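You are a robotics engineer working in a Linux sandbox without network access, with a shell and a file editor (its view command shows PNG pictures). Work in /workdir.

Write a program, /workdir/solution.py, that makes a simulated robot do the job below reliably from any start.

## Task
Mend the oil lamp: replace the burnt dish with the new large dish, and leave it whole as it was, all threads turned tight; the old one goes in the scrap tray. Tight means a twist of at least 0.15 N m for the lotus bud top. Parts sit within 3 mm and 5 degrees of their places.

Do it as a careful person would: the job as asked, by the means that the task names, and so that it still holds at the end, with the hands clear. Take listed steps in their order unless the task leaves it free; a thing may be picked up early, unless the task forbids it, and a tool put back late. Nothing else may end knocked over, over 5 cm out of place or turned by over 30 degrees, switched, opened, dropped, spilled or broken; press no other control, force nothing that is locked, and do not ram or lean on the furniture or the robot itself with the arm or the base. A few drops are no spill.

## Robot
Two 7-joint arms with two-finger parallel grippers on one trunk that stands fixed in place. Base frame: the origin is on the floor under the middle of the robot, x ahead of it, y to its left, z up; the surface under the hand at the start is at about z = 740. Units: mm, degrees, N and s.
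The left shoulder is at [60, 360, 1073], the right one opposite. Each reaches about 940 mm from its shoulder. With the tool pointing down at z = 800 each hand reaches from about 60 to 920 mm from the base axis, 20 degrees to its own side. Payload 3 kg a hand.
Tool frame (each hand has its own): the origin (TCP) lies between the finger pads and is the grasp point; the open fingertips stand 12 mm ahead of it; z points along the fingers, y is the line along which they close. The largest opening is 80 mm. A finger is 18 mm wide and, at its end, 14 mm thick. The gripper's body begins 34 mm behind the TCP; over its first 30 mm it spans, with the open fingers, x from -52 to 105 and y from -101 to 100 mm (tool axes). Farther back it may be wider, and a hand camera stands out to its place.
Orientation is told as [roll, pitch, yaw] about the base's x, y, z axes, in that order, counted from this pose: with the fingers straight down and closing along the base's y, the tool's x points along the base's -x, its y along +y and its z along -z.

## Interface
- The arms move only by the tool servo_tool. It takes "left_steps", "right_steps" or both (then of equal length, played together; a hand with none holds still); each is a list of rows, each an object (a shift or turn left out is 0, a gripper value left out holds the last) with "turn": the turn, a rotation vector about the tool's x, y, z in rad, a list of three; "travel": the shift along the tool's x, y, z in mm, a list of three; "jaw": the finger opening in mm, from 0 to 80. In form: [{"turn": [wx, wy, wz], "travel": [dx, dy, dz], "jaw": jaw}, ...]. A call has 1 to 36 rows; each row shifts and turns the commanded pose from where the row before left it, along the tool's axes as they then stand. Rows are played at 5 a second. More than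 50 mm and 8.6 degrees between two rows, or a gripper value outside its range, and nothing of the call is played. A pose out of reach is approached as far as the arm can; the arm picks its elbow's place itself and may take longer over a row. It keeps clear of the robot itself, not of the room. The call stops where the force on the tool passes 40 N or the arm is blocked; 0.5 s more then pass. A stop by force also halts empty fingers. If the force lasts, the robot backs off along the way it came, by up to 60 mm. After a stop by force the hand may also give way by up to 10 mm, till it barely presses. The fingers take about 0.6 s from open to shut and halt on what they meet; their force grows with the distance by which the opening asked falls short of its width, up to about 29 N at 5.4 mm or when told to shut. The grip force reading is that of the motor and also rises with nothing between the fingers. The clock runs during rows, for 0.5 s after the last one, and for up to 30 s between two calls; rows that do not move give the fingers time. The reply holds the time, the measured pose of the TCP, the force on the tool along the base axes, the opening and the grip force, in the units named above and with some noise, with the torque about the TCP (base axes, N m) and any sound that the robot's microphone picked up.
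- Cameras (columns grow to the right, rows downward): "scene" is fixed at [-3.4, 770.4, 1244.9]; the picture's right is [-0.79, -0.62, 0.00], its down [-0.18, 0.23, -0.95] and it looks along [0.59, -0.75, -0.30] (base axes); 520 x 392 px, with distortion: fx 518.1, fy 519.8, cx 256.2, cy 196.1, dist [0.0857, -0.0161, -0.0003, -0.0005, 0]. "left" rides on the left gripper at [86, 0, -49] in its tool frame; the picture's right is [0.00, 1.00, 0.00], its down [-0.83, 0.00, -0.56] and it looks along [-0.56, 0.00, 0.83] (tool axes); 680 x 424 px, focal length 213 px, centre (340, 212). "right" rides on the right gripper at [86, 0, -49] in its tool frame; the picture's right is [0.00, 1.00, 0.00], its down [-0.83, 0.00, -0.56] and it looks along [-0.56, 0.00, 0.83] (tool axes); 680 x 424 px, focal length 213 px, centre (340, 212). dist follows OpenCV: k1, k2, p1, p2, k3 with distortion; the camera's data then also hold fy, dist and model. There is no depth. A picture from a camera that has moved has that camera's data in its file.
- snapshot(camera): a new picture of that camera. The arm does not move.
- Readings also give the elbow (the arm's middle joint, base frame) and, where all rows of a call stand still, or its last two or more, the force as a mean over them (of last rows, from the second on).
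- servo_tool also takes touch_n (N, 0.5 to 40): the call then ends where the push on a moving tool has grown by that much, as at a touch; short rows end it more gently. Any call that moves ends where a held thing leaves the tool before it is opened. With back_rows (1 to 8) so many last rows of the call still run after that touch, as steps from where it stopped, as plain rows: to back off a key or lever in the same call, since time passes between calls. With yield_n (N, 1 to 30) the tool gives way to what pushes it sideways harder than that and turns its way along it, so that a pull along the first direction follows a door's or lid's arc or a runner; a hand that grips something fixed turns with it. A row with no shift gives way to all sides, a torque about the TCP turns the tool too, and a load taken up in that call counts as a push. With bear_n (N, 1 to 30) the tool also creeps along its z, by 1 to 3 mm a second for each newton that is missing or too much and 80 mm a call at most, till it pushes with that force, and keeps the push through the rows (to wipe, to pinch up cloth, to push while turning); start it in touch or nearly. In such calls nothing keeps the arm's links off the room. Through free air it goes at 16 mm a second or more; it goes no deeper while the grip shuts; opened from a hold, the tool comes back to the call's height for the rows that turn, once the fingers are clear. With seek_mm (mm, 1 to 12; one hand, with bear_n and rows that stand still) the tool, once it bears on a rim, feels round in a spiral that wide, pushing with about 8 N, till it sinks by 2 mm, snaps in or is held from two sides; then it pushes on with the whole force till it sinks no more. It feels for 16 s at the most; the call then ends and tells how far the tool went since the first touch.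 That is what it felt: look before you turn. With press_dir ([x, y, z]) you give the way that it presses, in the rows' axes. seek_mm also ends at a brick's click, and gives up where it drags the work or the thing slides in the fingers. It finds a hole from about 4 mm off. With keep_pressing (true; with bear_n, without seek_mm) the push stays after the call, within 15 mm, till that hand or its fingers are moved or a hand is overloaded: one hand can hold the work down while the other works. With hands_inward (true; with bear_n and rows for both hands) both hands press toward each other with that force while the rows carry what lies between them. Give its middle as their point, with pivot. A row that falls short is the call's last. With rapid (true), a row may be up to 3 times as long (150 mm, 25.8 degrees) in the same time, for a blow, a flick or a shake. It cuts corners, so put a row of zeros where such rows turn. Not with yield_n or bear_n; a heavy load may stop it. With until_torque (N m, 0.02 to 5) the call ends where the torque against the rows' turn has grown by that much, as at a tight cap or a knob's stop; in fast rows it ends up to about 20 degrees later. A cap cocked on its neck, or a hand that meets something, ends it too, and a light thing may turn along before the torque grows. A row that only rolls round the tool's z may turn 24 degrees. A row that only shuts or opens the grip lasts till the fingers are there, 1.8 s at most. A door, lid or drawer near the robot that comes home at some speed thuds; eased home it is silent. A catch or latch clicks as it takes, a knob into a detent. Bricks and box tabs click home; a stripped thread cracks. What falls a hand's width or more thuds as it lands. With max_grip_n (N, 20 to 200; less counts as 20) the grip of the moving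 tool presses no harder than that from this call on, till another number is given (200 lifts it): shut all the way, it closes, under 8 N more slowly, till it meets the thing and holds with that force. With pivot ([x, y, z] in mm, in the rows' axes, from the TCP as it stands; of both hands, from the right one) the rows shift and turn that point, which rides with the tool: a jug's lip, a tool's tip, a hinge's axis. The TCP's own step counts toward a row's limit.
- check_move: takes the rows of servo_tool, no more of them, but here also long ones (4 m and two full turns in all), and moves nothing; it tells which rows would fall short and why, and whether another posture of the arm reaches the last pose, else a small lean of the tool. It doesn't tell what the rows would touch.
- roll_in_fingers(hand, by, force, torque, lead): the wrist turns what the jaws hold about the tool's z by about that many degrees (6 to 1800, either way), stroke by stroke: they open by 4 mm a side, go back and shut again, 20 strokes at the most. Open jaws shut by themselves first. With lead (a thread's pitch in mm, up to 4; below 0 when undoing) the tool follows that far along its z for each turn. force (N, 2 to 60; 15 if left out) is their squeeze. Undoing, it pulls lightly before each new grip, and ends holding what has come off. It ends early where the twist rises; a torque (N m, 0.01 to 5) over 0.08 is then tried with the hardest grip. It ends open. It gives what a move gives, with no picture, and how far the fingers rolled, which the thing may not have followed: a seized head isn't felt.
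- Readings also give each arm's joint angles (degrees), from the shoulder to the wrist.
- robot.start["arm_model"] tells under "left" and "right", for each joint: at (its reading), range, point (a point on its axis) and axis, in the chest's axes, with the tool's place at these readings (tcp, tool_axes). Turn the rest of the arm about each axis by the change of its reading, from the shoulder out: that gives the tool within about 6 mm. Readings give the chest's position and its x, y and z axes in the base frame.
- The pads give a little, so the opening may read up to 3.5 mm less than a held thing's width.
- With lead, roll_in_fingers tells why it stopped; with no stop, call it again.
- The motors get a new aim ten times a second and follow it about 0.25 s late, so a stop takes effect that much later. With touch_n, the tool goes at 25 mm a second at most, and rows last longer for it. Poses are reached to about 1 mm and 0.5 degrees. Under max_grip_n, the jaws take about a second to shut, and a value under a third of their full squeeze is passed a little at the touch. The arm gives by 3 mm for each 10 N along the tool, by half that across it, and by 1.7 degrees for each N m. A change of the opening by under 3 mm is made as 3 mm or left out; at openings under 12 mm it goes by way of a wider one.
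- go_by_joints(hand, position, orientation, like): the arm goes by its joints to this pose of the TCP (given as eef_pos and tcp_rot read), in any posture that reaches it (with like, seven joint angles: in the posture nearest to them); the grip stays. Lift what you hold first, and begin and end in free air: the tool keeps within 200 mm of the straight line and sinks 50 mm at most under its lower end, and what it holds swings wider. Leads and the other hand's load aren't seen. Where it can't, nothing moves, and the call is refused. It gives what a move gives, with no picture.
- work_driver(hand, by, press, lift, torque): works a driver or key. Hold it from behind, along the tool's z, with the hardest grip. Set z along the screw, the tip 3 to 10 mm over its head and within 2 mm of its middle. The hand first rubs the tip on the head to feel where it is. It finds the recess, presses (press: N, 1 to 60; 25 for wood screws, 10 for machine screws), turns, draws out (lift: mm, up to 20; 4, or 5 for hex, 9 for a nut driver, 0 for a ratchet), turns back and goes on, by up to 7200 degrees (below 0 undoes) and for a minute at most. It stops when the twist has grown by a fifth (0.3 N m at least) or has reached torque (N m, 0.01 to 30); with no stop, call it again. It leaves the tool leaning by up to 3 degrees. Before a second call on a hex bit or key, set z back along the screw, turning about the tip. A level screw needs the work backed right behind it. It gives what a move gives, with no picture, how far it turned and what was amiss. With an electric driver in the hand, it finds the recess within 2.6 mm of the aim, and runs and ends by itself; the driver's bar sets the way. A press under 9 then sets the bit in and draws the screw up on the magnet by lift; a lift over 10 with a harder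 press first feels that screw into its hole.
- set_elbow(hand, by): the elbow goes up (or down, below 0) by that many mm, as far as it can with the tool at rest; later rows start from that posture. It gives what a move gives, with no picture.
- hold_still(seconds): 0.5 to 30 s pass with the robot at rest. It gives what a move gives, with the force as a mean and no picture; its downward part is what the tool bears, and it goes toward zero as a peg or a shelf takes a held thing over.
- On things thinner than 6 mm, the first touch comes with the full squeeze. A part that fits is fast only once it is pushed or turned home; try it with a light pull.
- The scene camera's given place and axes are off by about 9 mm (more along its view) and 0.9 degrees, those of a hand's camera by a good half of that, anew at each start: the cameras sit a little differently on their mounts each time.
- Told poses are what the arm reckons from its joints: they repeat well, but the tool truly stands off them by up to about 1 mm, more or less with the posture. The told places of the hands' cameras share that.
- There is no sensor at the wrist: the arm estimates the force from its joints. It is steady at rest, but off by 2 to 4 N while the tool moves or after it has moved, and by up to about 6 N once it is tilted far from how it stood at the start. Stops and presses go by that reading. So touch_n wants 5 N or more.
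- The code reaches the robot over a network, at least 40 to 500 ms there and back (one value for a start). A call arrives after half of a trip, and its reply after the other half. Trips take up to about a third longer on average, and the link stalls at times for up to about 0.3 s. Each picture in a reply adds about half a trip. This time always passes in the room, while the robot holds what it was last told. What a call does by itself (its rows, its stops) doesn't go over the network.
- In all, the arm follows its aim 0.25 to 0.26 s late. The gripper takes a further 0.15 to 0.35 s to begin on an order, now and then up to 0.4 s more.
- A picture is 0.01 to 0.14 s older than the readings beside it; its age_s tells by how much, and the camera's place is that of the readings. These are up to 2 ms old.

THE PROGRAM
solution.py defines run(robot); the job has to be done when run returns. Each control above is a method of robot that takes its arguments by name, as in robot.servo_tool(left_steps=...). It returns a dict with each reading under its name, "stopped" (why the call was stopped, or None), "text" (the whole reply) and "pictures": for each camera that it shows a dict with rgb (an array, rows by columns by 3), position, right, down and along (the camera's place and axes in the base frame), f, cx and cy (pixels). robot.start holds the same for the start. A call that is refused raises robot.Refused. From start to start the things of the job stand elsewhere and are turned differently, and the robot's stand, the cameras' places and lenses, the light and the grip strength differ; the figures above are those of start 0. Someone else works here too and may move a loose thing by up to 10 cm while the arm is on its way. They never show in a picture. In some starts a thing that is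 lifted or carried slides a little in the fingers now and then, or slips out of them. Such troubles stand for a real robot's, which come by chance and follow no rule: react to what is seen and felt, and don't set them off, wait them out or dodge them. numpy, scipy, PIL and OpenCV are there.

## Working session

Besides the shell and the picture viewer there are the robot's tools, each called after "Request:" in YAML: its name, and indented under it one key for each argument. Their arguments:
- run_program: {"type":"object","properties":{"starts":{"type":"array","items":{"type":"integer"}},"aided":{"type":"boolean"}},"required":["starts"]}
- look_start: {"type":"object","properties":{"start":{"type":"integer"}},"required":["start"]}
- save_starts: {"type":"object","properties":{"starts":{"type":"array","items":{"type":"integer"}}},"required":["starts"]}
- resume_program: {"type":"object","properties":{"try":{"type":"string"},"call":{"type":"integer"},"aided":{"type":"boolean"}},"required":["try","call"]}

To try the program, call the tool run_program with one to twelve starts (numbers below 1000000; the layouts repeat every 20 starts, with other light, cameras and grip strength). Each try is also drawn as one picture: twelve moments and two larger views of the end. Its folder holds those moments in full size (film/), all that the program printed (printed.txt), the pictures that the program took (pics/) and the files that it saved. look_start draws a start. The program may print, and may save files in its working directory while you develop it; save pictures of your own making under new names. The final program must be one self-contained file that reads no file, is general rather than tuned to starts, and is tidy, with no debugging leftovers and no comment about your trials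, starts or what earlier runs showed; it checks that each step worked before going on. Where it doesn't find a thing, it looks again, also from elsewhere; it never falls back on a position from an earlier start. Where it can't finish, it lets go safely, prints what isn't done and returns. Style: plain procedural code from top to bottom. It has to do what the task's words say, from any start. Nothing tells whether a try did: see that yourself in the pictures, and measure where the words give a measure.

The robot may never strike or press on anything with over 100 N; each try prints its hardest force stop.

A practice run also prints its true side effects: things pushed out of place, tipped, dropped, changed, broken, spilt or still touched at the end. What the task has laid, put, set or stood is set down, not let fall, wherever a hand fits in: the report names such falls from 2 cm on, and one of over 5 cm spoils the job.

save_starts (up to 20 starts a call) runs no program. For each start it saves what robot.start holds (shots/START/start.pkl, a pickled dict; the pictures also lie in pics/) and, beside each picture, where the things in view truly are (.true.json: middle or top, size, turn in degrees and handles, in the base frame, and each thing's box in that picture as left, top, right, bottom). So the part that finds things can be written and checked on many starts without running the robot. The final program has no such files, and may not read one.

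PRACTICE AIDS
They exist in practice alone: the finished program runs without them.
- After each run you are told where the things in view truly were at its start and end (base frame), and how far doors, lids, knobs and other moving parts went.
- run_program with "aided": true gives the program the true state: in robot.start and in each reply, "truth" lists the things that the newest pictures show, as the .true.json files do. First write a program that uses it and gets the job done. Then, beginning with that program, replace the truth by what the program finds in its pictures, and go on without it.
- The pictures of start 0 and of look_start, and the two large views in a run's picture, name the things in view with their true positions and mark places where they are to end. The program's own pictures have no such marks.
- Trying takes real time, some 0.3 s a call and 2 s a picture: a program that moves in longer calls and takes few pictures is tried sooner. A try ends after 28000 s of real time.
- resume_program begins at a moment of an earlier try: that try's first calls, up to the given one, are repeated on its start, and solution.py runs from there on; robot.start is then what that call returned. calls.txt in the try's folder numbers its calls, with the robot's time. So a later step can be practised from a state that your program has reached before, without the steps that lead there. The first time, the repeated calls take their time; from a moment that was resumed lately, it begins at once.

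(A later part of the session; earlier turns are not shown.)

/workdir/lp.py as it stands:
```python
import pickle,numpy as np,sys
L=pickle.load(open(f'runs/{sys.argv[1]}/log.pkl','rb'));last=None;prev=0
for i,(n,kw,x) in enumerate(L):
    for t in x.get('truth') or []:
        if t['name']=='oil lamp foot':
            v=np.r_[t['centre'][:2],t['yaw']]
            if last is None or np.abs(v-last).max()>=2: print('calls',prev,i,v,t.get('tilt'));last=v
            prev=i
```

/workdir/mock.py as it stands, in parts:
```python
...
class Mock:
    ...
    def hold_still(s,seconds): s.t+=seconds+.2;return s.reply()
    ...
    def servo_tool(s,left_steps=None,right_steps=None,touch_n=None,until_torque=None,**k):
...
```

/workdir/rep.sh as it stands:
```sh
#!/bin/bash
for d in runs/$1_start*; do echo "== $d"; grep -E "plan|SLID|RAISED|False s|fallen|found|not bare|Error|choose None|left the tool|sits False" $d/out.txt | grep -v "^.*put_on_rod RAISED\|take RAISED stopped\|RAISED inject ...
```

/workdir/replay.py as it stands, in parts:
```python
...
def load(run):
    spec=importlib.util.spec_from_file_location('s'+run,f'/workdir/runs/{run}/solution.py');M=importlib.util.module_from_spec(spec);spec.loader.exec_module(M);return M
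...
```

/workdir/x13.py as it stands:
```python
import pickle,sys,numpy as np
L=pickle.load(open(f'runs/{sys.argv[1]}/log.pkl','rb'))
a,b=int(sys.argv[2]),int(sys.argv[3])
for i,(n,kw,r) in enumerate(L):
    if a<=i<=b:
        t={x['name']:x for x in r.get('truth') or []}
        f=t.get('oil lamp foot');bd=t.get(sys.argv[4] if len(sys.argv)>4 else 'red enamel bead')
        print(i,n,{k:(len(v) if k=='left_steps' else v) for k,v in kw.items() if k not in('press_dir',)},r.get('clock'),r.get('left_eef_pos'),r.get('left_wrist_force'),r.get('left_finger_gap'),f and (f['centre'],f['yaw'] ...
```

Request:
run_program:
  starts: [1001,1010,1011,1012,1013,1014,1015,1016,1017,1018,1019]
  aided: true

```text
start 1001: the program ran to its end; ended at 549 s after 297 calls; force stops 0; side effects: none; picture: runs/035_start1001/film.png
truly, at the start (base frame, mm): oil lamp foot middle [523.0, 137.0, 830.0], turned 120.0 degrees; lamp stem middle [523.0, 137.0, 793.0], turned 120.0 degrees; large dish middle [712.0, -83.0, 754.0], turned 105.0 degrees; lamp spool middle [523.0, 137.0, 850.0], turned 120.0 degrees; small dish middle [527.0, 139.0, 877.0], turned 120.0 degrees; red enamel bead middle [523.0, 137.0, 900.0], turned 120.0 degrees; lotus bud top middle [523.0, 137.0, 929.0], turned 120.0 degrees; burnt dish middle [528.0, 140.0, 823.0], turned 120.0 degrees; scrap top [521.0, -100.0, 744.0], turned -90.0 degrees; scrap tray middle [521.0, -100.0, 755.0], turned -90.0 degrees; red gift box right inner wall middle [554.0, 458.0, 741.0], turned to 0.0 degrees (shut 90.0, open 0.0)
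truly, at the end (base frame, mm): oil lamp foot middle [524.0, 137.0, 830.0], turned 117.0 degrees; lamp stem middle [524.0, 137.0, 793.0], turned 117.0 degrees; large dish middle [529.0, 139.0, 823.0], turned 117.0 degrees; lamp spool middle [524.0, 137.0, 850.0], turned 134.0 degrees; small dish middle [527.0, 139.0, 877.0], turned 117.0 degrees; red enamel bead middle [523.0, 136.0, 900.0], turned 125.0 degrees; lotus bud top middle [524.0, 137.0, 929.0], turned -113.0 degrees; burnt dish middle [530.0, -99.0, 758.0], turned 106.0 degrees; scrap top [521.0, -100.0, 744.0], turned -90.0 degrees; scrap tray middle [521.0, -100.0, 755.0], turned -90.0 degrees; oil lamp leaflet middle [923.0, 3.0, 873.0], turned -87.0 degrees
truly, parts that move: red gift box right inner wall turns from 90 (shut) to 0 (open) degrees: 0 at the start, 0 to 0 on the way, 0 at the end; red gift box right wall top turns from 90 (shut) to 0 (open) degrees: 0 at the start, 0 to 0 on the way, 0 at the end; red gift box right outer wall turns from 90 (shut) to 0 (open) degrees: -0 at the start, -0 to -0 on the way, -0 at the end; red gift box right front ear turns from 90 (shut) to 0 (open) degrees: -0 at the start, -0 to -0 on the way, -0 at the end; red gift box right back ear turns from 90 (shut) to 0 (open) degrees: 0 at the start, 0 to 0 on the way, 0 at the end; red gift box front wall turns from 90 (shut) to 0 (open) degrees: 0 at the start, 0 to 0 on the way, 0 at the end; red gift box right lid wing turns from 90 (shut) to 0 (open) degrees: 0 at the start, 0 to 0 on the way, 0 at the end; red gift box back wall turns from 90 (shut) to 0 (open) degrees: -0 at the start, -0 to -0 on the way, -0 at the end
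The top is tight; it bore a twist of 0.30 N m

start 1010: the program ran to its end; ended at 528 s after 290 calls; force stops 0; side effects: none; picture: runs/035_start1010/film.png
truly, at the start (base frame, mm): oil lamp foot middle [653.0, 255.0, 830.0], turned 96.0 degrees; lamp stem middle [653.0, 255.0, 793.0], turned 96.0 degrees; large dish middle [689.0, 18.0, 754.0], turned 95.0 degrees; lamp spool middle [653.0, 255.0, 850.0], turned 96.0 degrees; small dish middle [657.0, 255.0, 877.0], turned 96.0 degrees; red enamel bead middle [653.0, 255.0, 900.0], turned 96.0 degrees; lotus bud top middle [653.0, 255.0, 929.0], turned 96.0 degrees; burnt dish middle [659.0, 255.0, 823.0], turned 96.0 degrees; scrap top [476.0, -23.0, 744.0], turned -55.0 degrees; scrap tray middle [476.0, -23.0, 755.0], turned -55.0 degrees; red gift box right inner wall middle [503.0, 509.0, 741.0], turned to 0.0 degrees (shut 90.0, open 0.0); red gift box right wall top middle [503.0, 540.0, 741.0], turned to 0.0 degrees (shut 90.0, open 0.0); red gift box right outer wall middle [503.0, 573.0, 741.0], turned to -0.0 degrees (shut 90.0, open 0.0); red gift box right back ear middle [585.0, 582.0, 741.0], turned to 0.0 degrees (shut 90.0, open 0.0); red gift box right front ear middle [422.0, 582.0, 741.0], turned to -0.0 degrees (shut 90.0, open 0.0)
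truly, at the end (base frame, mm): oil lamp foot middle [652.0, 254.0, 830.0], turned 96.0 degrees; lamp stem middle [652.0, 254.0, 793.0], turned 95.0 degrees; large dish middle [658.0, 254.0, 823.0], turned 95.0 degrees; lamp spool middle [652.0, 255.0, 850.0], turned 95.0 degrees; small dish middle [657.0, 255.0, 877.0], turned 95.0 degrees; red enamel bead middle [653.0, 254.0, 900.0], turned 87.0 degrees; lotus bud top middle [652.0, 254.0, 929.0], turned -140.0 degrees; burnt dish middle [479.0, -27.0, 758.0], turned 66.0 degrees; scrap top [476.0, -23.0, 744.0], turned -55.0 degrees; scrap tray middle [476.0, -23.0, 755.0], turned -55.0 degrees; oil lamp leaflet middle [899.0, 172.0, 873.0], turned -84.0 degrees
truly, parts that move: red gift box right inner wall turns from 90 (shut) to 0 (open) degrees: 0 at the start, 0 to 0 on the way, 0 at the end; red gift box right wall top turns from 90 (shut) to 0 (open) degrees: 0 at the start, 0 to 0 on the way, 0 at the end; red gift box right outer wall turns from 90 (shut) to 0 (open) degrees: -0 at the start, -0 to -0 on the way, -0 at the end; red gift box right back ear turns from 90 (shut) to 0 (open) degrees: 0 at the start, 0 to 0 on the way, 0 at the end; red gift box right front ear turns from 90 (shut) to 0 (open) degrees: -0 at the start, -0 to -0 on the way, -0 at the end; red gift box right lid wing turns from 90 (shut) to 0 (open) degrees: 0 at the start, 0 to 0 on the way, 0 at the end; red gift box tuck flap turns from 90 (shut) to 0 (open) degrees: -0 at the start, -0 to -0 on the way, -0 at the end; red gift box lid turns from 90 (shut) to 0 (open) degrees: -0 at the start, -0 to -0 on the way, -0 at the end
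The top is tight; it bore a twist of 0.19 N m

start 1011: the program ran to its end; ended at 510 s after 311 calls; force stops 0; side effects: none; picture: runs/035_start1011/film.png
truly, at the start (base frame, mm): oil lamp foot middle [486.0, 89.0, 830.0], turned 159.0 degrees; large dish middle [665.0, -75.0, 754.0], turned 102.0 degrees; lamp spool middle [486.0, 89.0, 850.0], turned 159.0 degrees; small dish middle [487.0, 93.0, 877.0], turned 159.0 degrees; red enamel bead middle [486.0, 89.0, 900.0], turned 159.0 degrees; lotus bud top middle [486.0, 89.0, 929.0], turned 159.0 degrees; burnt dish middle [488.0, 95.0, 823.0], turned 159.0 degrees; scrap top [503.0, -168.0, 744.0], turned 98.0 degrees; scrap tray middle [503.0, -168.0, 755.0], turned 98.0 degrees
truly, at the end (base frame, mm): oil lamp foot middle [486.0, 89.0, 830.0], turned 159.0 degrees; lamp stem middle [485.0, 89.0, 793.0], turned 158.0 degrees; large dish middle [491.0, 89.0, 823.0], turned 86.0 degrees; lamp spool middle [486.0, 90.0, 850.0], turned 161.0 degrees; small dish middle [487.0, 94.0, 877.0], turned 158.0 degrees; red enamel bead middle [486.0, 90.0, 900.0], turned 158.0 degrees; lotus bud top middle [486.0, 89.0, 929.0], turned -69.0 degrees; burnt dish middle [507.0, -164.0, 758.0], turned 149.0 degrees; scrap top [503.0, -168.0, 744.0], turned 98.0 degrees; scrap tray middle [503.0, -168.0, 755.0], turned 98.0 degrees; oil lamp leaflet middle [906.0, 9.0, 873.0], turned -84.0 degrees
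truly, parts that move: red gift box right inner wall turns from 90 (shut) to 0 (open) degrees: 0 at the start, 0 to 0 on the way, 0 at the end; red gift box right wall top turns from 90 (shut) to 0 (open) degrees: 0 at the start, 0 to 0 on the way, 0 at the end; red gift box right outer wall turns from 90 (shut) to 0 (open) degrees: -0 at the start, -0 to -0 on the way, -0 at the end; red gift box right back ear turns from 90 (shut) to 0 (open) degrees: 0 at the start, 0 to 0 on the way, 0 at the end; red gift box right front ear turns from 90 (shut) to 0 (open) degrees: -0 at the start, -0 to -0 on the way, -0 at the end; red gift box right lid wing turns from 90 (shut) to 0 (open) degrees: 0 at the start, 0 to 0 on the way, 0 at the end; red gift box front wall turns from 90 (shut) to 0 (open) degrees: 0 at the start, 0 to 0 on the way, 0 at the end; red gift box back wall turns from 90 (shut) to 0 (open) degrees: -0 at the start, -0 to -0 on the way, -0 at the end
Mishap: stopped in row 4 (left hand): the held thing left the tool; the commanded pose is now the measured one
The top is tight; it bore a twist of 0.22 N m

start 1012: the program ran to its end; ended at 490 s after 292 calls; force stops 0; side effects: none; picture: runs/035_start1012/film.png
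truly, at the start (base frame, mm): oil lamp foot middle [592.0, -34.0, 830.0], turned 83.0 degrees; lamp stem middle [592.0, -34.0, 793.0], turned 83.0 degrees; large dish middle [594.0, -152.0, 754.0], turned 92.0 degrees; lamp spool middle [592.0, -34.0, 850.0], turned 83.0 degrees; small dish middle [596.0, -35.0, 877.0], turned 83.0 degrees; red enamel bead middle [592.0, -34.0, 900.0], turned 83.0 degrees; lotus bud top middle [592.0, -34.0, 929.0], turned 83.0 degrees; burnt dish middle [598.0, -35.0, 823.0], turned 83.0 degrees; scrap top [371.0, -200.0, 744.0], turned -90.0 degrees; scrap tray middle [371.0, -200.0, 755.0], turned -90.0 degrees; oil lamp leaflet middle [796.0, -12.0, 873.0], turned -97.0 degrees
truly, at the end (base frame, mm): oil lamp foot middle [593.0, -33.0, 830.0], turned 82.0 degrees; lamp stem middle [593.0, -33.0, 793.0], turned 82.0 degrees; large dish middle [588.0, -36.0, 823.0], turned -62.0 degrees; lamp spool middle [593.0, -33.0, 850.0], turned 59.0 degrees; small dish middle [597.0, -34.0, 877.0], turned 82.0 degrees; red enamel bead middle [593.0, -33.0, 900.0], turned 84.0 degrees; lotus bud top middle [593.0, -33.0, 929.0], turned -157.0 degrees; burnt dish middle [381.0, -205.0, 758.0], turned 66.0 degrees; scrap top [371.0, -200.0, 744.0], turned -90.0 degrees; scrap tray middle [371.0, -200.0, 755.0], turned -90.0 degrees; oil lamp leaflet middle [796.0, -12.0, 873.0], turned -97.0 degrees
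truly, parts that move: red gift box right back ear turns from 90 (shut) to 0 (open) degrees: 0 at the start, 0 to 0 on the way, 0 at the end; red gift box right inner wall turns from 90 (shut) to 0 (open) degrees: 0 at the start, 0 to 0 on the way, 0 at the end; red gift box right lid wing turns from 90 (shut) to 0 (open) degrees: 0 at the start, 0 to 0 on the way, 0 at the end; red gift box right wall top turns from 90 (shut) to 0 (open) degrees: 0 at the start, 0 to 0 on the way, 0 at the end; red gift box right outer wall turns from 90 (shut) to 0 (open) degrees: -0 at the start, -0 to -0 on the way, -0 at the end; red gift box back wall turns from 90 (shut) to 0 (open) degrees: -0 at the start, -0 to -0 on the way, -0 at the end; red gift box lid turns from 90 (shut) to 0 (open) degrees: -0 at the start, -0 to -0 on the way, -0 at the end; red gift box right front ear turns from 90 (shut) to 0 (open) degrees: -0 at the start, -0 to -0 on the way, -0 at the end
The top is tight; it bore a twist of 0.24 N m

start 1013: the program ran to its end; ended at 620 s after 326 calls; force stops 0; side effects: none; picture: runs/035_start1013/film.png
truly, at the start (base frame, mm): oil lamp foot middle [384.0, 219.0, 830.0], turned 116.0 degrees; large dish middle [553.0, 15.0, 754.0], turned 102.0 degrees; lamp spool middle [384.0, 219.0, 850.0], turned 116.0 degrees; small dish middle [388.0, 221.0, 877.0], turned 116.0 degrees; red enamel bead middle [384.0, 219.0, 900.0], turned 116.0 degrees; lotus bud top middle [384.0, 219.0, 929.0], turned 116.0 degrees; burnt dish middle [389.0, 221.0, 823.0], turned 116.0 degrees; scrap top [371.0, 0.0, 744.0], turned -90.0 degrees; scrap tray middle [371.0, 0.0, 755.0], turned -90.0 degrees
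truly, at the end (base frame, mm): oil lamp foot middle [386.0, 219.0, 830.0], turned 112.0 degrees; lamp stem middle [386.0, 219.0, 793.0], turned 112.0 degrees; large dish middle [391.0, 221.0, 823.0], turned 112.0 degrees; lamp spool middle [386.0, 220.0, 850.0], turned 119.0 degrees; small dish middle [384.0, 216.0, 877.0], turned -31.0 degrees; red enamel bead middle [386.0, 219.0, 900.0], turned 121.0 degrees; lotus bud top middle [386.0, 219.0, 929.0], turned -116.0 degrees; burnt dish middle [378.0, 2.0, 758.0], turned 123.0 degrees; scrap top [371.0, 0.0, 744.0], turned -90.0 degrees; scrap tray middle [371.0, 0.0, 755.0], turned -90.0 degrees; oil lamp leaflet middle [793.0, 126.0, 873.0], turned -95.0 degrees
truly, parts that move: red gift box right inner wall turns from 90 (shut) to 0 (open) degrees: 0 at the start, 0 to 0 on the way, 0 at the end; red gift box right wall top turns from 90 (shut) to 0 (open) degrees: 0 at the start, 0 to 0 on the way, 0 at the end; red gift box right outer wall turns from 90 (shut) to 0 (open) degrees: -0 at the start, -0 to -0 on the way, -0 at the end; red gift box right lid wing turns from 90 (shut) to 0 (open) degrees: 0 at the start, 0 to 0 on the way, 0 at the end; red gift box right back ear turns from 90 (shut) to 0 (open) degrees: 0 at the start, 0 to 0 on the way, 0 at the end; red gift box right front ear turns from 90 (shut) to 0 (open) degrees: -0 at the start, -0 to -0 on the way, -0 at the end; red gift box lid turns from 90 (shut) to 0 (open) degrees: -0 at the start, -0 to -0 on the way, -0 at the end; red gift box back wall turns from 90 (shut) to 0 (open) degrees: -0 at the start, -0 to -0 on the way, -0 at the end
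Mishap: stopped in row 4 (left hand): the held thing left the tool; the commanded pose is now the measured one
The top is tight; it bore a twist of 0.29 N m

start 1014: the program ran to its end; ended at 482 s after 294 calls; force stops 0; side effects: none; picture: runs/035_start1014/film.png
truly, at the start (base frame, mm): oil lamp foot middle [536.0, 123.0, 830.0], turned 89.0 degrees; lamp stem middle [536.0, 123.0, 793.0], turned 89.0 degrees; large dish middle [630.0, -58.0, 754.0], turned 109.0 degrees; lamp spool middle [536.0, 123.0, 850.0], turned 89.0 degrees; small dish middle [540.0, 123.0, 877.0], turned 89.0 degrees; red enamel bead middle [536.0, 123.0, 900.0], turned 89.0 degrees; lotus bud top middle [536.0, 123.0, 929.0], turned 89.0 degrees; burnt dish middle [542.0, 123.0, 823.0], turned 89.0 degrees; scrap top [421.0, -50.0, 744.0], turned -90.0 degrees; oil lamp leaflet middle [847.0, 93.0, 873.0], turned -89.0 degrees; scrap tray middle [421.0, -50.0, 755.0], turned -90.0 degrees; red gift box right inner wall middle [453.0, 509.0, 741.0], turned to 0.0 degrees (shut 90.0, open 0.0)
truly, at the end (base frame, mm): oil lamp foot middle [537.0, 124.0, 830.0], turned 88.0 degrees; lamp stem middle [537.0, 124.0, 793.0], turned 88.0 degrees; large dish middle [532.0, 121.0, 823.0], turned -56.0 degrees; lamp spool middle [537.0, 124.0, 850.0], turned 95.0 degrees; small dish middle [540.0, 124.0, 877.0], turned 88.0 degrees; red enamel bead middle [537.0, 125.0, 900.0], turned 96.0 degrees; lotus bud top middle [537.0, 124.0, 929.0], turned -142.0 degrees; burnt dish middle [424.0, -53.0, 758.0], turned 50.0 degrees; scrap top [421.0, -50.0, 744.0], turned -90.0 degrees; scrap tray middle [421.0, -50.0, 755.0], turned -90.0 degrees; oil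 lamp leaflet middle [847.0, 93.0, 873.0], turned -89.0 degrees
truly, parts that move: red gift box right inner wall turns from 90 (shut) to 0 (open) degrees: 0 at the start, 0 to 0 on the way, 0 at the end; red gift box right wall top turns from 90 (shut) to 0 (open) degrees: 0 at the start, 0 to 0 on the way, 0 at the end; red gift box right outer wall turns from 90 (shut) to 0 (open) degrees: -0 at the start, -0 to -0 on the way, -0 at the end; red gift box right back ear turns from 90 (shut) to 0 (open) degrees: 0 at the start, 0 to 0 on the way, 0 at the end; red gift box right front ear turns from 90 (shut) to 0 (open) degrees: -0 at the start, -0 to -0 on the way, -0 at the end; red gift box right lid wing turns from 90 (shut) to 0 (open) degrees: 0 at the start, 0 to 0 on the way, 0 at the end; red gift box back wall turns from 90 (shut) to 0 (open) degrees: -0 at the start, -0 to -0 on the way, -0 at the end
The top is tight; it bore a twist of 0.24 N m

start 1015: the program ran to its end; ended at 575 s after 296 calls; force stops 0; side effects: none; picture: runs/035_start1015/film.png
truly, at the start (base frame, mm): oil lamp foot middle [381.0, 130.0, 830.0], turned 100.0 degrees; lamp stem middle [381.0, 130.0, 793.0], turned 100.0 degrees; large dish middle [500.0, -182.0, 754.0], turned 92.0 degrees; lamp spool middle [381.0, 130.0, 850.0], turned 100.0 degrees; small dish middle [385.0, 131.0, 877.0], turned 100.0 degrees; red enamel bead middle [381.0, 130.0, 900.0], turned 100.0 degrees; lotus bud top middle [381.0, 130.0, 929.0], turned 100.0 degrees; burnt dish middle [386.0, 131.0, 823.0], turned 100.0 degrees; scrap top [564.0, 13.0, 744.0], turned 167.0 degrees; scrap tray middle [564.0, 13.0, 755.0], turned 167.0 degrees; oil lamp leaflet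 middle [805.0, 5.0, 873.0], turned -88.0 degrees; red gift box right inner wall middle [404.0, 408.0, 741.0], turned to 0.0 degrees (shut 90.0, open 0.0); red gift box right back ear middle [485.0, 481.0, 741.0], turned to 0.0 degrees (shut 90.0, open 0.0)
truly, at the end (base frame, mm): oil lamp foot middle [380.0, 130.0, 830.0], turned 100.0 degrees; lamp stem middle [380.0, 130.0, 793.0], turned 100.0 degrees; large dish middle [386.0, 131.0, 823.0], turned 100.0 degrees; lamp spool middle [380.0, 130.0, 850.0], turned 107.0 degrees; small dish middle [384.0, 131.0, 877.0], turned 100.0 degrees; red enamel bead middle [380.0, 130.0, 900.0], turned 99.0 degrees; lotus bud top middle [380.0, 130.0, 929.0], turned -121.0 degrees; burnt dish middle [571.0, 17.0, 758.0], turned 106.0 degrees; scrap top [564.0, 13.0, 744.0], turned 167.0 degrees; oil lamp leaflet middle [805.0, 5.0, 873.0], turned -88.0 degrees; scrap tray middle [564.0, 13.0, 755.0], turned 167.0 degrees
truly, parts that move: red gift box right inner wall turns from 90 (shut) to 0 (open) degrees: 0 at the start, 0 to 0 on the way, 0 at the end; red gift box right back ear turns from 90 (shut) to 0 (open) degrees: 0 at the start, 0 to 0 on the way, 0 at the end; red gift box right wall top turns from 90 (shut) to 0 (open) degrees: 0 at the start, 0 to 0 on the way, 0 at the end; red gift box right lid wing turns from 90 (shut) to 0 (open) degrees: 0 at the start, 0 to 0 on the way, 0 at the end; red gift box right outer wall turns from 90 (shut) to 0 (open) degrees: -0 at the start, -0 to -0 on the way, -0 at the end; red gift box right front ear turns from 90 (shut) to 0 (open) degrees: -0 at the start, -0 to -0 on the way, -0 at the end; red gift box back wall turns from 90 (shut) to 0 (open) degrees: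 -0 at the start, -0 to -0 on the way, -0 at the end
The top is tight; it bore a twist of 0.19 N m

start 1016: the program ran to its end; ended at 634 s after 338 calls; force stops 0; side effects: none; picture: runs/035_start1016/film.png
truly, at the start (base frame, mm): oil lamp foot middle [406.0, 47.0, 830.0], turned 146.0 degrees; large dish middle [598.0, -195.0, 754.0], turned 99.0 degrees; lamp spool middle [406.0, 47.0, 850.0], turned 146.0 degrees; small dish middle [408.0, 51.0, 877.0], turned 146.0 degrees; red enamel bead middle [406.0, 47.0, 900.0], turned 146.0 degrees; lotus bud top middle [406.0, 47.0, 929.0], turned 146.0 degrees; burnt dish middle [409.0, 52.0, 823.0], turned 146.0 degrees; scrap top [610.0, -5.0, 744.0], turned -145.0 degrees; scrap tray middle [610.0, -5.0, 755.0], turned -145.0 degrees
truly, at the end (base frame, mm): oil lamp foot middle [405.0, 48.0, 830.0], turned 146.0 degrees; lamp stem middle [406.0, 48.0, 793.0], turned 146.0 degrees; large dish middle [399.0, 46.0, 823.0], turned -69.0 degrees; lamp spool middle [406.0, 49.0, 850.0], turned -179.0 degrees; small dish middle [408.0, 52.0, 877.0], turned 146.0 degrees; red enamel bead middle [406.0, 49.0, 900.0], turned 161.0 degrees; lotus bud top middle [405.0, 48.0, 929.0], turned -85.0 degrees; burnt dish middle [611.0, 0.0, 758.0], turned 162.0 degrees; scrap top [610.0, -5.0, 744.0], turned -145.0 degrees; scrap tray middle [610.0, -5.0, 755.0], turned -145.0 degrees; oil lamp leaflet middle [853.0, -76.0, 873.0], turned -87.0 degrees
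truly, parts that move: red gift box right inner wall turns from 90 (shut) to 0 (open) degrees: 0 at the start, 0 to 0 on the way, 0 at the end; red gift box right wall top turns from 90 (shut) to 0 (open) degrees: 0 at the start, 0 to 0 on the way, 0 at the end; red gift box right back ear turns from 90 (shut) to 0 (open) degrees: 0 at the start, 0 to 0 on the way, 0 at the end; red gift box right outer wall turns from 90 (shut) to 0 (open) degrees: -0 at the start, -0 to -0 on the way, -0 at the end; red gift box right lid wing turns from 90 (shut) to 0 (open) degrees: 0 at the start, 0 to 0 on the way, 0 at the end; red gift box right front ear turns from 90 (shut) to 0 (open) degrees: -0 at the start, -0 to -0 on the way, -0 at the end; red gift box back wall turns from 90 (shut) to 0 (open) degrees: -0 at the start, -0 to -0 on the way, -0 at the end; red gift box lid turns from 90 (shut) to 0 (open) degrees: -0 at the start, -0 to -0 on the way, -0 at the end
Mishap: stopped in row 4 (left hand): the held thing left the tool; the commanded pose is now the measured one
The top is tight; it bore a twist of 0.21 N m

start 1017: the program ran to its end; ended at 473 s after 297 calls; force stops 0; side effects: none; picture: runs/035_start1017/film.png
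truly, at the start (base frame, mm): oil lamp foot middle [525.0, 231.0, 830.0], turned 139.0 degrees; lamp stem middle [525.0, 231.0, 793.0], turned 139.0 degrees; large dish middle [702.0, -26.0, 754.0], turned 93.0 degrees; lamp spool middle [525.0, 231.0, 850.0], turned 139.0 degrees; small dish middle [528.0, 234.0, 877.0], turned 139.0 degrees; red enamel bead middle [525.0, 231.0, 900.0], turned 139.0 degrees; lotus bud top middle [525.0, 231.0, 929.0], turned 139.0 degrees; burnt dish middle [529.0, 235.0, 823.0], turned 139.0 degrees; scrap top [504.0, -33.0, 744.0], turned -97.0 degrees; scrap tray middle [504.0, -33.0, 755.0], turned -97.0 degrees; red gift box right inner wall middle [504.0, 508.0, 741.0], turned to 0.0 degrees (shut 90.0, open 0.0); red gift box right wall top middle [504.0, 540.0, 741.0], turned to 0.0 degrees (shut 90.0, open 0.0); red gift box right outer wall middle [504.0, 572.0, 741.0], turned to -0.0 degrees (shut 90.0, open 0.0); red gift box right front ear middle [422.0, 581.0, 741.0], turned to -0.0 degrees (shut 90.0, open 0.0)
truly, at the end (base frame, mm): oil lamp foot middle [525.0, 231.0, 830.0], turned 139.0 degrees; lamp stem middle [525.0, 231.0, 793.0], turned 139.0 degrees; large dish middle [530.0, 229.0, 823.0], turned 67.0 degrees; lamp spool middle [525.0, 231.0, 850.0], turned 139.0 degrees; small dish middle [528.0, 235.0, 877.0], turned 138.0 degrees; red enamel bead middle [525.0, 232.0, 900.0], turned 138.0 degrees; lotus bud top middle [525.0, 231.0, 929.0], turned -87.0 degrees; burnt dish middle [509.0, -29.0, 758.0], turned 123.0 degrees; scrap top [504.0, -33.0, 744.0], turned -97.0 degrees; scrap tray middle [504.0, -33.0, 755.0], turned -97.0 degrees; oil lamp leaflet middle [900.0, 82.0, 873.0], turned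 -85.0 degrees
truly, parts that move: red gift box right inner wall turns from 90 (shut) to 0 (open) degrees: 0 at the start, 0 to 0 on the way, 0 at the end; red gift box right wall top turns from 90 (shut) to 0 (open) degrees: 0 at the start, 0 to 0 on the way, 0 at the end; red gift box right outer wall turns from 90 (shut) to 0 (open) degrees: -0 at the start, -0 to -0 on the way, -0 at the end; red gift box right front ear turns from 90 (shut) to 0 (open) degrees: -0 at the start, -0 to -0 on the way, -0 at the end; red gift box right back ear turns from 90 (shut) to 0 (open) degrees: 0 at the start, 0 to 0 on the way, 0 at the end; red gift box right lid wing turns from 90 (shut) to 0 (open) degrees: 0 at the start, 0 to 0 on the way, 0 at the end; red gift box back wall turns from 90 (shut) to 0 (open) degrees: -0 at the start, -0 to -0 on the way, -0 at the end
The top is tight; it bore a twist of 0.17 N m

start 1018: the program ran to its end; ended at 633 s after 353 calls; force stops 0; side effects: none; picture: runs/035_start1018/film.png
truly, at the start (base frame, mm): oil lamp foot middle [525.0, 82.0, 830.0], turned 89.0 degrees; lamp stem middle [525.0, 82.0, 793.0], turned 89.0 degrees; large dish middle [668.0, -234.0, 754.0], turned 99.0 degrees; lamp spool middle [525.0, 82.0, 850.0], turned 89.0 degrees; small dish middle [529.0, 82.0, 877.0], turned 89.0 degrees; red enamel bead middle [525.0, 82.0, 900.0], turned 89.0 degrees; lotus bud top middle [525.0, 82.0, 929.0], turned 89.0 degrees; burnt dish middle [531.0, 82.0, 823.0], turned 89.0 degrees; scrap top [471.0, -200.0, 744.0], turned -90.0 degrees; scrap tray middle [471.0, -200.0, 755.0], turned -90.0 degrees
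truly, at the end (base frame, mm): oil lamp foot middle [526.0, 82.0, 830.0], turned 89.0 degrees; lamp stem middle [526.0, 82.0, 793.0], turned 89.0 degrees; large dish middle [532.0, 82.0, 823.0], turned 89.0 degrees; lamp spool middle [526.0, 82.0, 850.0], turned 81.0 degrees; small dish middle [530.0, 82.0, 877.0], turned 88.0 degrees; red enamel bead middle [526.0, 82.0, 900.0], turned 105.0 degrees; lotus bud top middle [526.0, 82.0, 929.0], turned 152.0 degrees; burnt dish middle [479.0, -203.0, 758.0], turned 74.0 degrees; scrap top [471.0, -200.0, 744.0], turned -90.0 degrees; scrap tray middle [471.0, -200.0, 755.0], turned -90.0 degrees; oil lamp leaflet middle [892.0, -6.0, 873.0], turned -79.0 degrees
truly, parts that move: red gift box right inner wall turns from 90 (shut) to 0 (open) degrees: 0 at the start, 0 to 0 on the way, 0 at the end; red gift box right wall top turns from 90 (shut) to 0 (open) degrees: 0 at the start, 0 to 0 on the way, 0 at the end; red gift box right outer wall turns from 90 (shut) to 0 (open) degrees: -0 at the start, -0 to -0 on the way, -0 at the end; red gift box right back ear turns from 90 (shut) to 0 (open) degrees: 0 at the start, 0 to 0 on the way, 0 at the end; red gift box right front ear turns from 90 (shut) to 0 (open) degrees: -0 at the start, -0 to -0 on the way, -0 at the end; red gift box right lid wing turns from 90 (shut) to 0 (open) degrees: 0 at the start, 0 to 0 on the way, 0 at the end; red gift box back wall turns from 90 (shut) to 0 (open) degrees: -0 at the start, -0 to -0 on the way, -0 at the end; red gift box lid turns from 90 (shut) to 0 (open) degrees: -0 at the start, -0 to -0 on the way, -0 at the end
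Mishap: stopped in row 7 (left hand): the held thing left the tool; the commanded pose is now the measured one
The top is tight; it bore a twist of 0.22 N m

start 1019: the program ran to its end; ended at 612 s after 304 calls; force stops 0; side effects: none; picture: runs/035_start1019/film.png
truly, at the start (base frame, mm): oil lamp foot middle [486.0, 262.0, 830.0], turned 123.0 degrees; lamp stem middle [486.0, 262.0, 793.0], turned 123.0 degrees; large dish middle [616.0, 44.0, 754.0], turned 95.0 degrees; lamp spool middle [486.0, 262.0, 850.0], turned 123.0 degrees; small dish middle [490.0, 264.0, 877.0], turned 123.0 degrees; red enamel bead middle [486.0, 262.0, 900.0], turned 123.0 degrees; lotus bud top middle [486.0, 262.0, 929.0], turned 123.0 degrees; burnt dish middle [491.0, 265.0, 823.0], turned 123.0 degrees; scrap top [421.0, -50.0, 744.0], turned -90.0 degrees; scrap tray middle [421.0, -50.0, 755.0], turned -90.0 degrees; red gift box right inner wall middle [454.0, 508.0, 741.0], turned to 0.0 degrees (shut 90.0, open 0.0); red gift box right wall top middle [454.0, 540.0, 741.0], turned to 0.0 degrees (shut 90.0, open 0.0); red gift box right outer wall middle [454.0, 572.0, 741.0], turned to -0.0 degrees (shut 90.0, open 0.0); red gift box right front ear middle [372.0, 581.0, 741.0], turned to -0.0 degrees (shut 90.0, open 0.0); red gift box right back ear middle [535.0, 581.0, 741.0], turned to 0.0 degrees (shut 90.0, open 0.0)
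truly, at the end (base frame, mm): oil lamp foot middle [487.0, 262.0, 830.0], turned 123.0 degrees; lamp stem middle [487.0, 262.0, 793.0], turned 123.0 degrees; large dish middle [493.0, 265.0, 823.0], turned 122.0 degrees; lamp spool middle [487.0, 262.0, 850.0], turned 129.0 degrees; small dish middle [491.0, 265.0, 877.0], turned 122.0 degrees; red enamel bead middle [488.0, 262.0, 900.0], turned 132.0 degrees; lotus bud top middle [487.0, 262.0, 929.0], turned -99.0 degrees; burnt dish middle [432.0, -49.0, 758.0], turned 98.0 degrees; scrap top [421.0, -50.0, 744.0], turned -90.0 degrees; scrap tray middle [421.0, -50.0, 755.0], turned -90.0 degrees; oil lamp leaflet middle [844.0, 158.0, 873.0], turned -84.0 degrees
truly, parts that move: red gift box right inner wall turns from 90 (shut) to 0 (open) degrees: 0 at the start, 0 to 0 on the way, 0 at the end; red gift box right wall top turns from 90 (shut) to 0 (open) degrees: 0 at the start, 0 to 0 on the way, 0 at the end; red gift box right outer wall turns from 90 (shut) to 0 (open) degrees: -0 at the start, -0 to -0 on the way, -0 at the end; red gift box right front ear turns from 90 (shut) to 0 (open) degrees: -0 at the start, -0 to -0 on the way, -0 at the end; red gift box right back ear turns from 90 (shut) to 0 (open) degrees: 0 at the start, 0 to 0 on the way, 0 at the end; red gift box right lid wing turns from 90 (shut) to 0 (open) degrees: 0 at the start, 0 to 0 on the way, 0 at the end; red gift box lid turns from 90 (shut) to 0 (open) degrees: -0 at the start, -0 to -0 on the way, -0 at the end; red gift box back wall turns from 90 (shut) to 0 (open) degrees: -0 at the start, -0 to -0 on the way, -0 at the end
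The top is tight; it bore a twist of 0.26 N m
```

```bash
cd /workdir; ./rep.sh 035 130 9 | grep -v "plan {}"; for s in 1017 1015 1010 1018; do echo $s; grep twist runs/035_start$s/out.txt | cut -c1-80; done; python lp.py 035_start1013
```

```text
== runs/035_start1001
== runs/035_start1010
== runs/035_start1011
 169.3   STOP stopped in row 4 (left hand): the held thing left the tool; the commanded pose is now the measured one
 171.5 set_down RAISED stopped in row 4 (left hand): the held thing left the tool; the commanded pose is now the 
 179.1   fallen small dish 3 4 s0.84 err [-1.1, -1.2, 0.0] yaw 0.3 tilt 0.0/0 [([614.0, 28.0, 754.0], 0)]
 179.1 found small dish False call 105
 183.6   fallen small dish 4 1 s0.85 err [-1.4, -0.4, 0.0] yaw 0.4 tilt 0.0/0 [([614.0, 28.0, 754.0], 0)]
 188.7   fallen small dish 5 1 s0.86 err [-1.3, -0.1, 0.0] yaw 0.0 tilt 0.0/0 [([614.0, 28.0, 754.0], 0)]
== runs/035_start1012
== runs/035_start1013
 348.8   STOP stopped in row 4 (left hand): the held thing left the tool; the commanded pose is now the measured one
 360.1   fallen small dish 3 4 s0.84 err [1.6, -0.8, 0.0] yaw 0.9 tilt 0.0/0 [([322.0, 441.0, 754.0], 0)]
 360.1 found small dish False call 193
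 365.9   fallen small dish 4 1 s0.87 err [0.8, -0.4, 0.0] yaw 0.6 tilt 0.0/0 [([322.0, 441.0, 754.0], 0)]
 371.9   fallen small dish 5 1 s0.87 err [0.5, -0.2, 0.0] yaw 0.6 tilt 0.0/0 [([322.0, 441.0, 754.0], 0)]
== runs/035_start1014
== runs/035_start1015
== runs/035_start1016
 227.2   STOP stopped in row 4 (left hand): the held thing left the tool; the commanded pose is now the measured one
 240.1   fallen spool 3 4 s0.00 None [([404.0, 48.0, 850.0], 0)]
 254.4 found spool False call 131
 324.8   hold SLID s0.59/0.48 fit err [1.1, 0.9, 6.7] yaw -0.5 tilt 0.0/4 | kept err [1.1, 0.9, 6.7] yaw -0.5 tilt 0.0/4 gap 23.0
== runs/035_start1017
== runs/035_start1018
 135.1   STOP stopped in row 7 (left hand): the held thing left the tool; the commanded pose is now the measured one
 137.8 set_down RAISED stopped in row 7 (left hand): the held thing left the tool; the commanded pose is now the 
 146.9   fallen top 3 4 s0.85 err [-0.1, -1.9, -0.4] yaw 21.1 tilt 79.0/79 [([420.0, 123.0, 754.0], 79)]
 146.9 found top False call 71
 155.0   fallen top 4 1 s0.84 err [-0.5, -0.9, -0.4] yaw 24.4 tilt 79.0/79 [([420.0, 123.0, 754.0], 79)]
 162.4   fallen top 5 1 s0.76 err [-1.1, -0.7, -0.4] yaw 25.8 tilt 79.0/79 [([420.0, 123.0, 754.0], 79)]
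 198.4   fallen top 3 4 s0.82 err [1.2, -2.3, -0.4] yaw 0.9 tilt 79.0/79 [([586.0, 264.0, 754.0], 79)]
 198.4 found top False call 93
== runs/035_start1019
1017
 422.2   twist 0.15 past 45 grip 24.0 true [139.0, 50.0]
 430.0   twist 0.17 past 52 grip 24.3 true [139.0, -80.0]
 437.0   twist 0.16 past 59 grip 23.8 true [139.0, -85.0]
 444.4   twist 0.16 past 66 grip 23.7 true [139.0, -85.0]
 451.7   twist 0.16 past 73 grip 24.1 true [139.0, -85.0]
 459.2   twist 0.17 past 78 grip 24.4 true [139.0, -86.0]
1015
 504.2   twist 0.19 past 45 grip 24.4 true [100.0, 9.0]
 517.9   twist 0.11 past 52 grip 25.6 true [100.0, -116.0]
 531.2   twist 0.16 past 59 grip 25.3 true [100.0, -116.0]
 543.7   twist 0.18 past 66 grip 24.8 true [100.0, -117.0]
 556.0   twist 0.19 past 73 grip 24.6 true [100.0, -118.0]
1010
 478.8   twist 0.13 past 45 grip 31.9 true [96.0, 0.0]
 486.9   twist 0.19 past 52 grip 32.7 true [96.0, -124.0]
 495.9   twist 0.18 past 59 grip 32.5 true [96.0, -127.0]
 504.2   twist 0.13 past 66 grip 32.6 true [96.0, -133.0]
 512.5   twist 0.09 past 73 grip 32.3 true [96.0, -138.0]
1018
 585.1   twist 0.12 past 45 grip 29.9 true [89.0, -75.0]
 593.2   twist 0.14 past 52 grip 29.9 true [89.0, 163.0]
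 601.4   twist 0.17 past 59 grip 29.8 true [89.0, 162.0]
 609.7   twist 0.2 past 66 grip 30.4 true [89.0, 161.0]
 617.8   twist 0.22 past 73 grip 30.3 true [89.0, 157.0]
calls 0 0 [384. 219. 116.] 0
calls 248 249 [385. 220. 114.] 0
calls 280 281 [386. 219. 112.] 0
```

```bash
cd /workdir; cat > x14.py <<'E'
import pickle,glob,numpy as np,re,sys
np.set_printoptions(linewidth=200,precision=2,suppress=True)
for f in sorted(glob.glob('runs/03[35]_start*/log.pkl')):
    L=pickle.load(open(f,'rb'));out=open(f.replace('log.pkl','out.txt')).read()
    c=int(re.findall(r'PUT top call (\d+)',out)[-1])
    def rel(r):
        t={x['name']:x for x in r.get('truth') or []}
        return t['lotus bud top']['yaw']-t['oil lamp foot']['yaw'] if 'lotus bud top' in t and 'oil lamp foot' in t else None
    last=rel(L[c-1][2]);tot=0;steps=[];grip=0
    for i in range(c,len(L)):
        n,kw,r=L[i]
        y=rel(r)
        if y is None: continue
        cmd=sum(np.degrees(row.get('turn',[0,0,0])[2]) for row in kw.get('left_steps',[])) if n=='servo_tool' and r['left_finger_gap']<30 else 0
        d=(last-y-cmd+180)%360-180+cmd;tot+=d;last=y
        if [l[0] for l in L[i:i+4]]==['servo_tool','hold_still','servo_tool','hold_still']:
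            t=[l[2]['left_wrist_torque'][2] for l in L[i:i+4]];grip=r['left_grasp_force']
            steps.append(f'{tot-2160:.0f}:{t[0]-t[3]:.2f}/{t[1]-t[3]:.2f}')
    print(f[5:18],grip,'final',round(tot-2160),*steps)
E
python x14.py
```

```text
033_start146/ 28.0 final 54 37:0.16/0.10 42:0.26/0.19 47:0.25/0.16 51:0.32/0.21 54:0.26/0.18
033_start147/ 29.1 final 53 39:0.24/0.15 43:0.14/0.04 48:0.31/0.20 52:0.31/0.17 53:0.02/-0.03
033_start149/ 32.5 final 59 45:0.20/0.18 51:0.35/0.26 57:0.39/0.20 59:0.28/0.22
033_start156/ 31.2 final 61 40:0.25/0.17 44:0.21/0.13 50:0.29/0.19 55:0.31/0.21 61:0.32/0.21
033_start157/ 31.7 final 46 42:0.19/0.13 44:0.24/0.17 44:0.15/-0.02 46:0.27/0.19
033_start158/ 26.9 final 59 41:0.14/0.14 46:0.14/0.12 51:0.32/0.22 56:0.21/0.11 58:0.24/0.17
033_start159/ 32.0 final 59 45:0.28/0.20 46:0.28/0.15 50:0.30/0.21 55:0.35/0.27 59:0.27/0.18
033_start160/ 31.3 final 52 42:0.19/0.13 48:0.28/0.21 53:0.29/0.23
035_start1001 31.3 final 59 41:0.21/0.11 47:0.33/0.21 52:0.34/0.22 56:0.40/0.30 59:0.29/0.20
035_start1010 32.7 final 58 42:0.15/0.13 45:0.26/0.19 51:0.31/0.18 56:0.26/0.13 58:0.17/0.09
035_start1011 26.3 final 58 43:0.21/0.16 47:0.31/0.20 52:0.29/0.22 57:0.26/0.18 58:0.19/0.16
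035_start1012 28.1 final 58 45:0.17/0.14 52:0.10/0.00 57:0.32/0.24
035_start1013 29.0 final 55 39:0.16/0.14 46:0.27/0.17 49:0.26/0.16 49:0.26/0.14 52:0.32/0.16 54:0.40/0.29
035_start1014 28.4 final 53 45:0.27/0.21 49:0.30/0.24 52:0.29/0.20 53:0.19/0.16 53:0.26/0.17
035_start1015 25.1 final 49 44:0.25/0.19 44:0.14/0.11 45:0.24/0.16 46:0.25/0.18 49:0.30/0.19
035_start1016 30.4 final 55 43:0.15/0.10 44:0.23/0.16 45:0.23/0.18 49:0.30/0.19 54:0.33/0.21
035_start1017 23.9 final 51 44:0.20/0.15 49:0.24/0.17 49:0.23/0.16 49:0.25/0.16 49:0.31/0.16 51:0.22/0.17
035_start1018 29.8 final 53 42:0.16/0.12 43:0.23/0.14 44:0.23/0.17 48:0.32/0.20 52:0.30/0.22
035_start1019 31.9 final 54 38:0.16/0.12 39:0.20/0.12 43:0.27/0.19 49:0.33/0.21 53:0.38/0.26
```

```bash
cd /workdir; python x13.py 035_start1017 284 297 "lotus bud top" | cut -c1-200; cat > exp3.py <<'E'
import numpy as np, math
def run(robot):
    def yaws(r):
        t={x['name']:x for x in r.get('truth') or []}
        return [t[k]['yaw'] for k in ('oil lamp foot','lotus bud top') if k in t]
    def hold(): 
        r=robot.hold_still(seconds=0.5); return r['left_wrist_torque'][2], r['left_wrist_force'][2]
    for steps in ([3]*5, [10], [10], [20], [20], [23,23]):
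        r=robot.servo_tool(left_steps=[{'jaw':0}],max_grip_n=200)
        robot.servo_tool(left_steps=[{'travel':[0,0,2.5]},{}])
        out=[]
        for group in ([[s] for s in steps] if steps[0]==3 else [steps]):
            r=robot.servo_tool(left_steps=[{'turn':[0,0,math.radians(s)]} for s in group]+[{}])
            out.append((r['left_wrist_torque'][2],*hold(),yaws(r)))
        robot.servo_tool(left_steps=[{'jaw':37}]); z=hold()[0]
        print(steps,r['left_grasp_force'],[f'{a-z:.2f}/{b-z:.2f} F{f} {y}' for a,b,f,y in out])
        robot.servo_tool(left_steps=[{'travel':[0,0,-2.5]}]+[{'turn':[0,0,-math.radians(s)]} for s in steps]+[{}])
E
cp exp3.py solution.py
```

```text
284 servo_tool {'left_steps': 2} 453.8 [525.0, 231.3, 927.8] [-1.4, -1.0, -0.7] 36.6 ([525.0, 231.0, 830.0], 139.0, 0) ([525.0, 231.0, 929.0], -86.0, 0)
285 snapshot {'camera': 'left'} None None None None ([525.0, 231.0, 830.0], 139.0, 0) ([525.0, 231.0, 929.0], -86.0, 0)
286 servo_tool {'left_steps': 1, 'max_grip_n': 200} 455.4 [525.0, 231.3, 927.7] [-1.4, -0.7, -1.0] 26.6 ([525.0, 231.0, 830.0], 139.0, 0) ([525.0, 231.0, 929.0], -86.0, 0)
287 servo_tool {'left_steps': 3} 456.5 [525.1, 231.0, 927.5] [-3.8, -1.5, 5.4] 26.8 ([525.0, 231.0, 830.0], 139.0, 0) ([525.0, 231.0, 929.0], -87.0, 0)
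288 hold_still {'seconds': 0.5} 457.6 [525.1, 231.0, 927.5] [-3.9, -1.4, 5.2] 26.8 ([525.0, 231.0, 830.0], 139.0, 0) ([525.0, 231.0, 929.0], -87.0, 0)
289 servo_tool {'left_steps': 1} 459.2 [525.1, 231.0, 927.4] [-1.9, -1.2, -0.7] 36.7 ([525.0, 231.0, 830.0], 139.0, 0) ([525.0, 231.0, 929.0], -87.0, 0)
290 hold_still {'seconds': 0.5} 460.2 [525.1, 231.0, 927.5] [-1.7, -1.1, -1.0] 36.7 ([525.0, 231.0, 830.0], 139.0, 0) ([525.0, 231.0, 929.0], -87.0, 0)
291 servo_tool {'left_steps': 2} 461.2 [525.1, 231.0, 927.4] [-1.6, -1.0, -0.7] 36.7 ([525.0, 231.0, 830.0], 139.0, 0) ([525.0, 231.0, 929.0], -87.0, 0)
292 snapshot {'camera': 'left'} None None None None ([525.0, 231.0, 830.0], 139.0, 0) ([525.0, 231.0, 929.0], -87.0, 0)
293 servo_tool {'left_steps': 30} 468.2 [545.6, 339.3, 1010.8] [-1.3, -1.7, 0.0] 36.7 ([525.0, 231.0, 830.0], 139.0, 0) ([525.0, 231.0, 929.0], -87.0, 0)
294 snapshot {'camera': 'left'} None None None None ([525.0, 231.0, 830.0], 139.0, 0) ([525.0, 231.0, 929.0], -87.0, 0)
295 servo_tool {'left_steps': 8} 470.6 [568.6, 54.7, 1009.4] [-0.4, -0.2, 0.5] 36.7 ([525.0, 231.0, 830.0], 139.0, 0) ([525.0, 231.0, 929.0], -87.0, 0)
296 snapshot {'camera': 'left'} None None None None ([525.0, 231.0, 830.0], 139.0, 0) ([525.0, 231.0, 929.0], -87.0, 0)
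297 servo_tool {'left_steps': 5} 473.0 [568.9, 54.9, 1079.7] [-1.7, -2.1, -0.3] 44.8 ([525.0, 231.0, 830.0], 139.0, 0) ([525.0, 231.0, 929.0], -87.0, 0)
```

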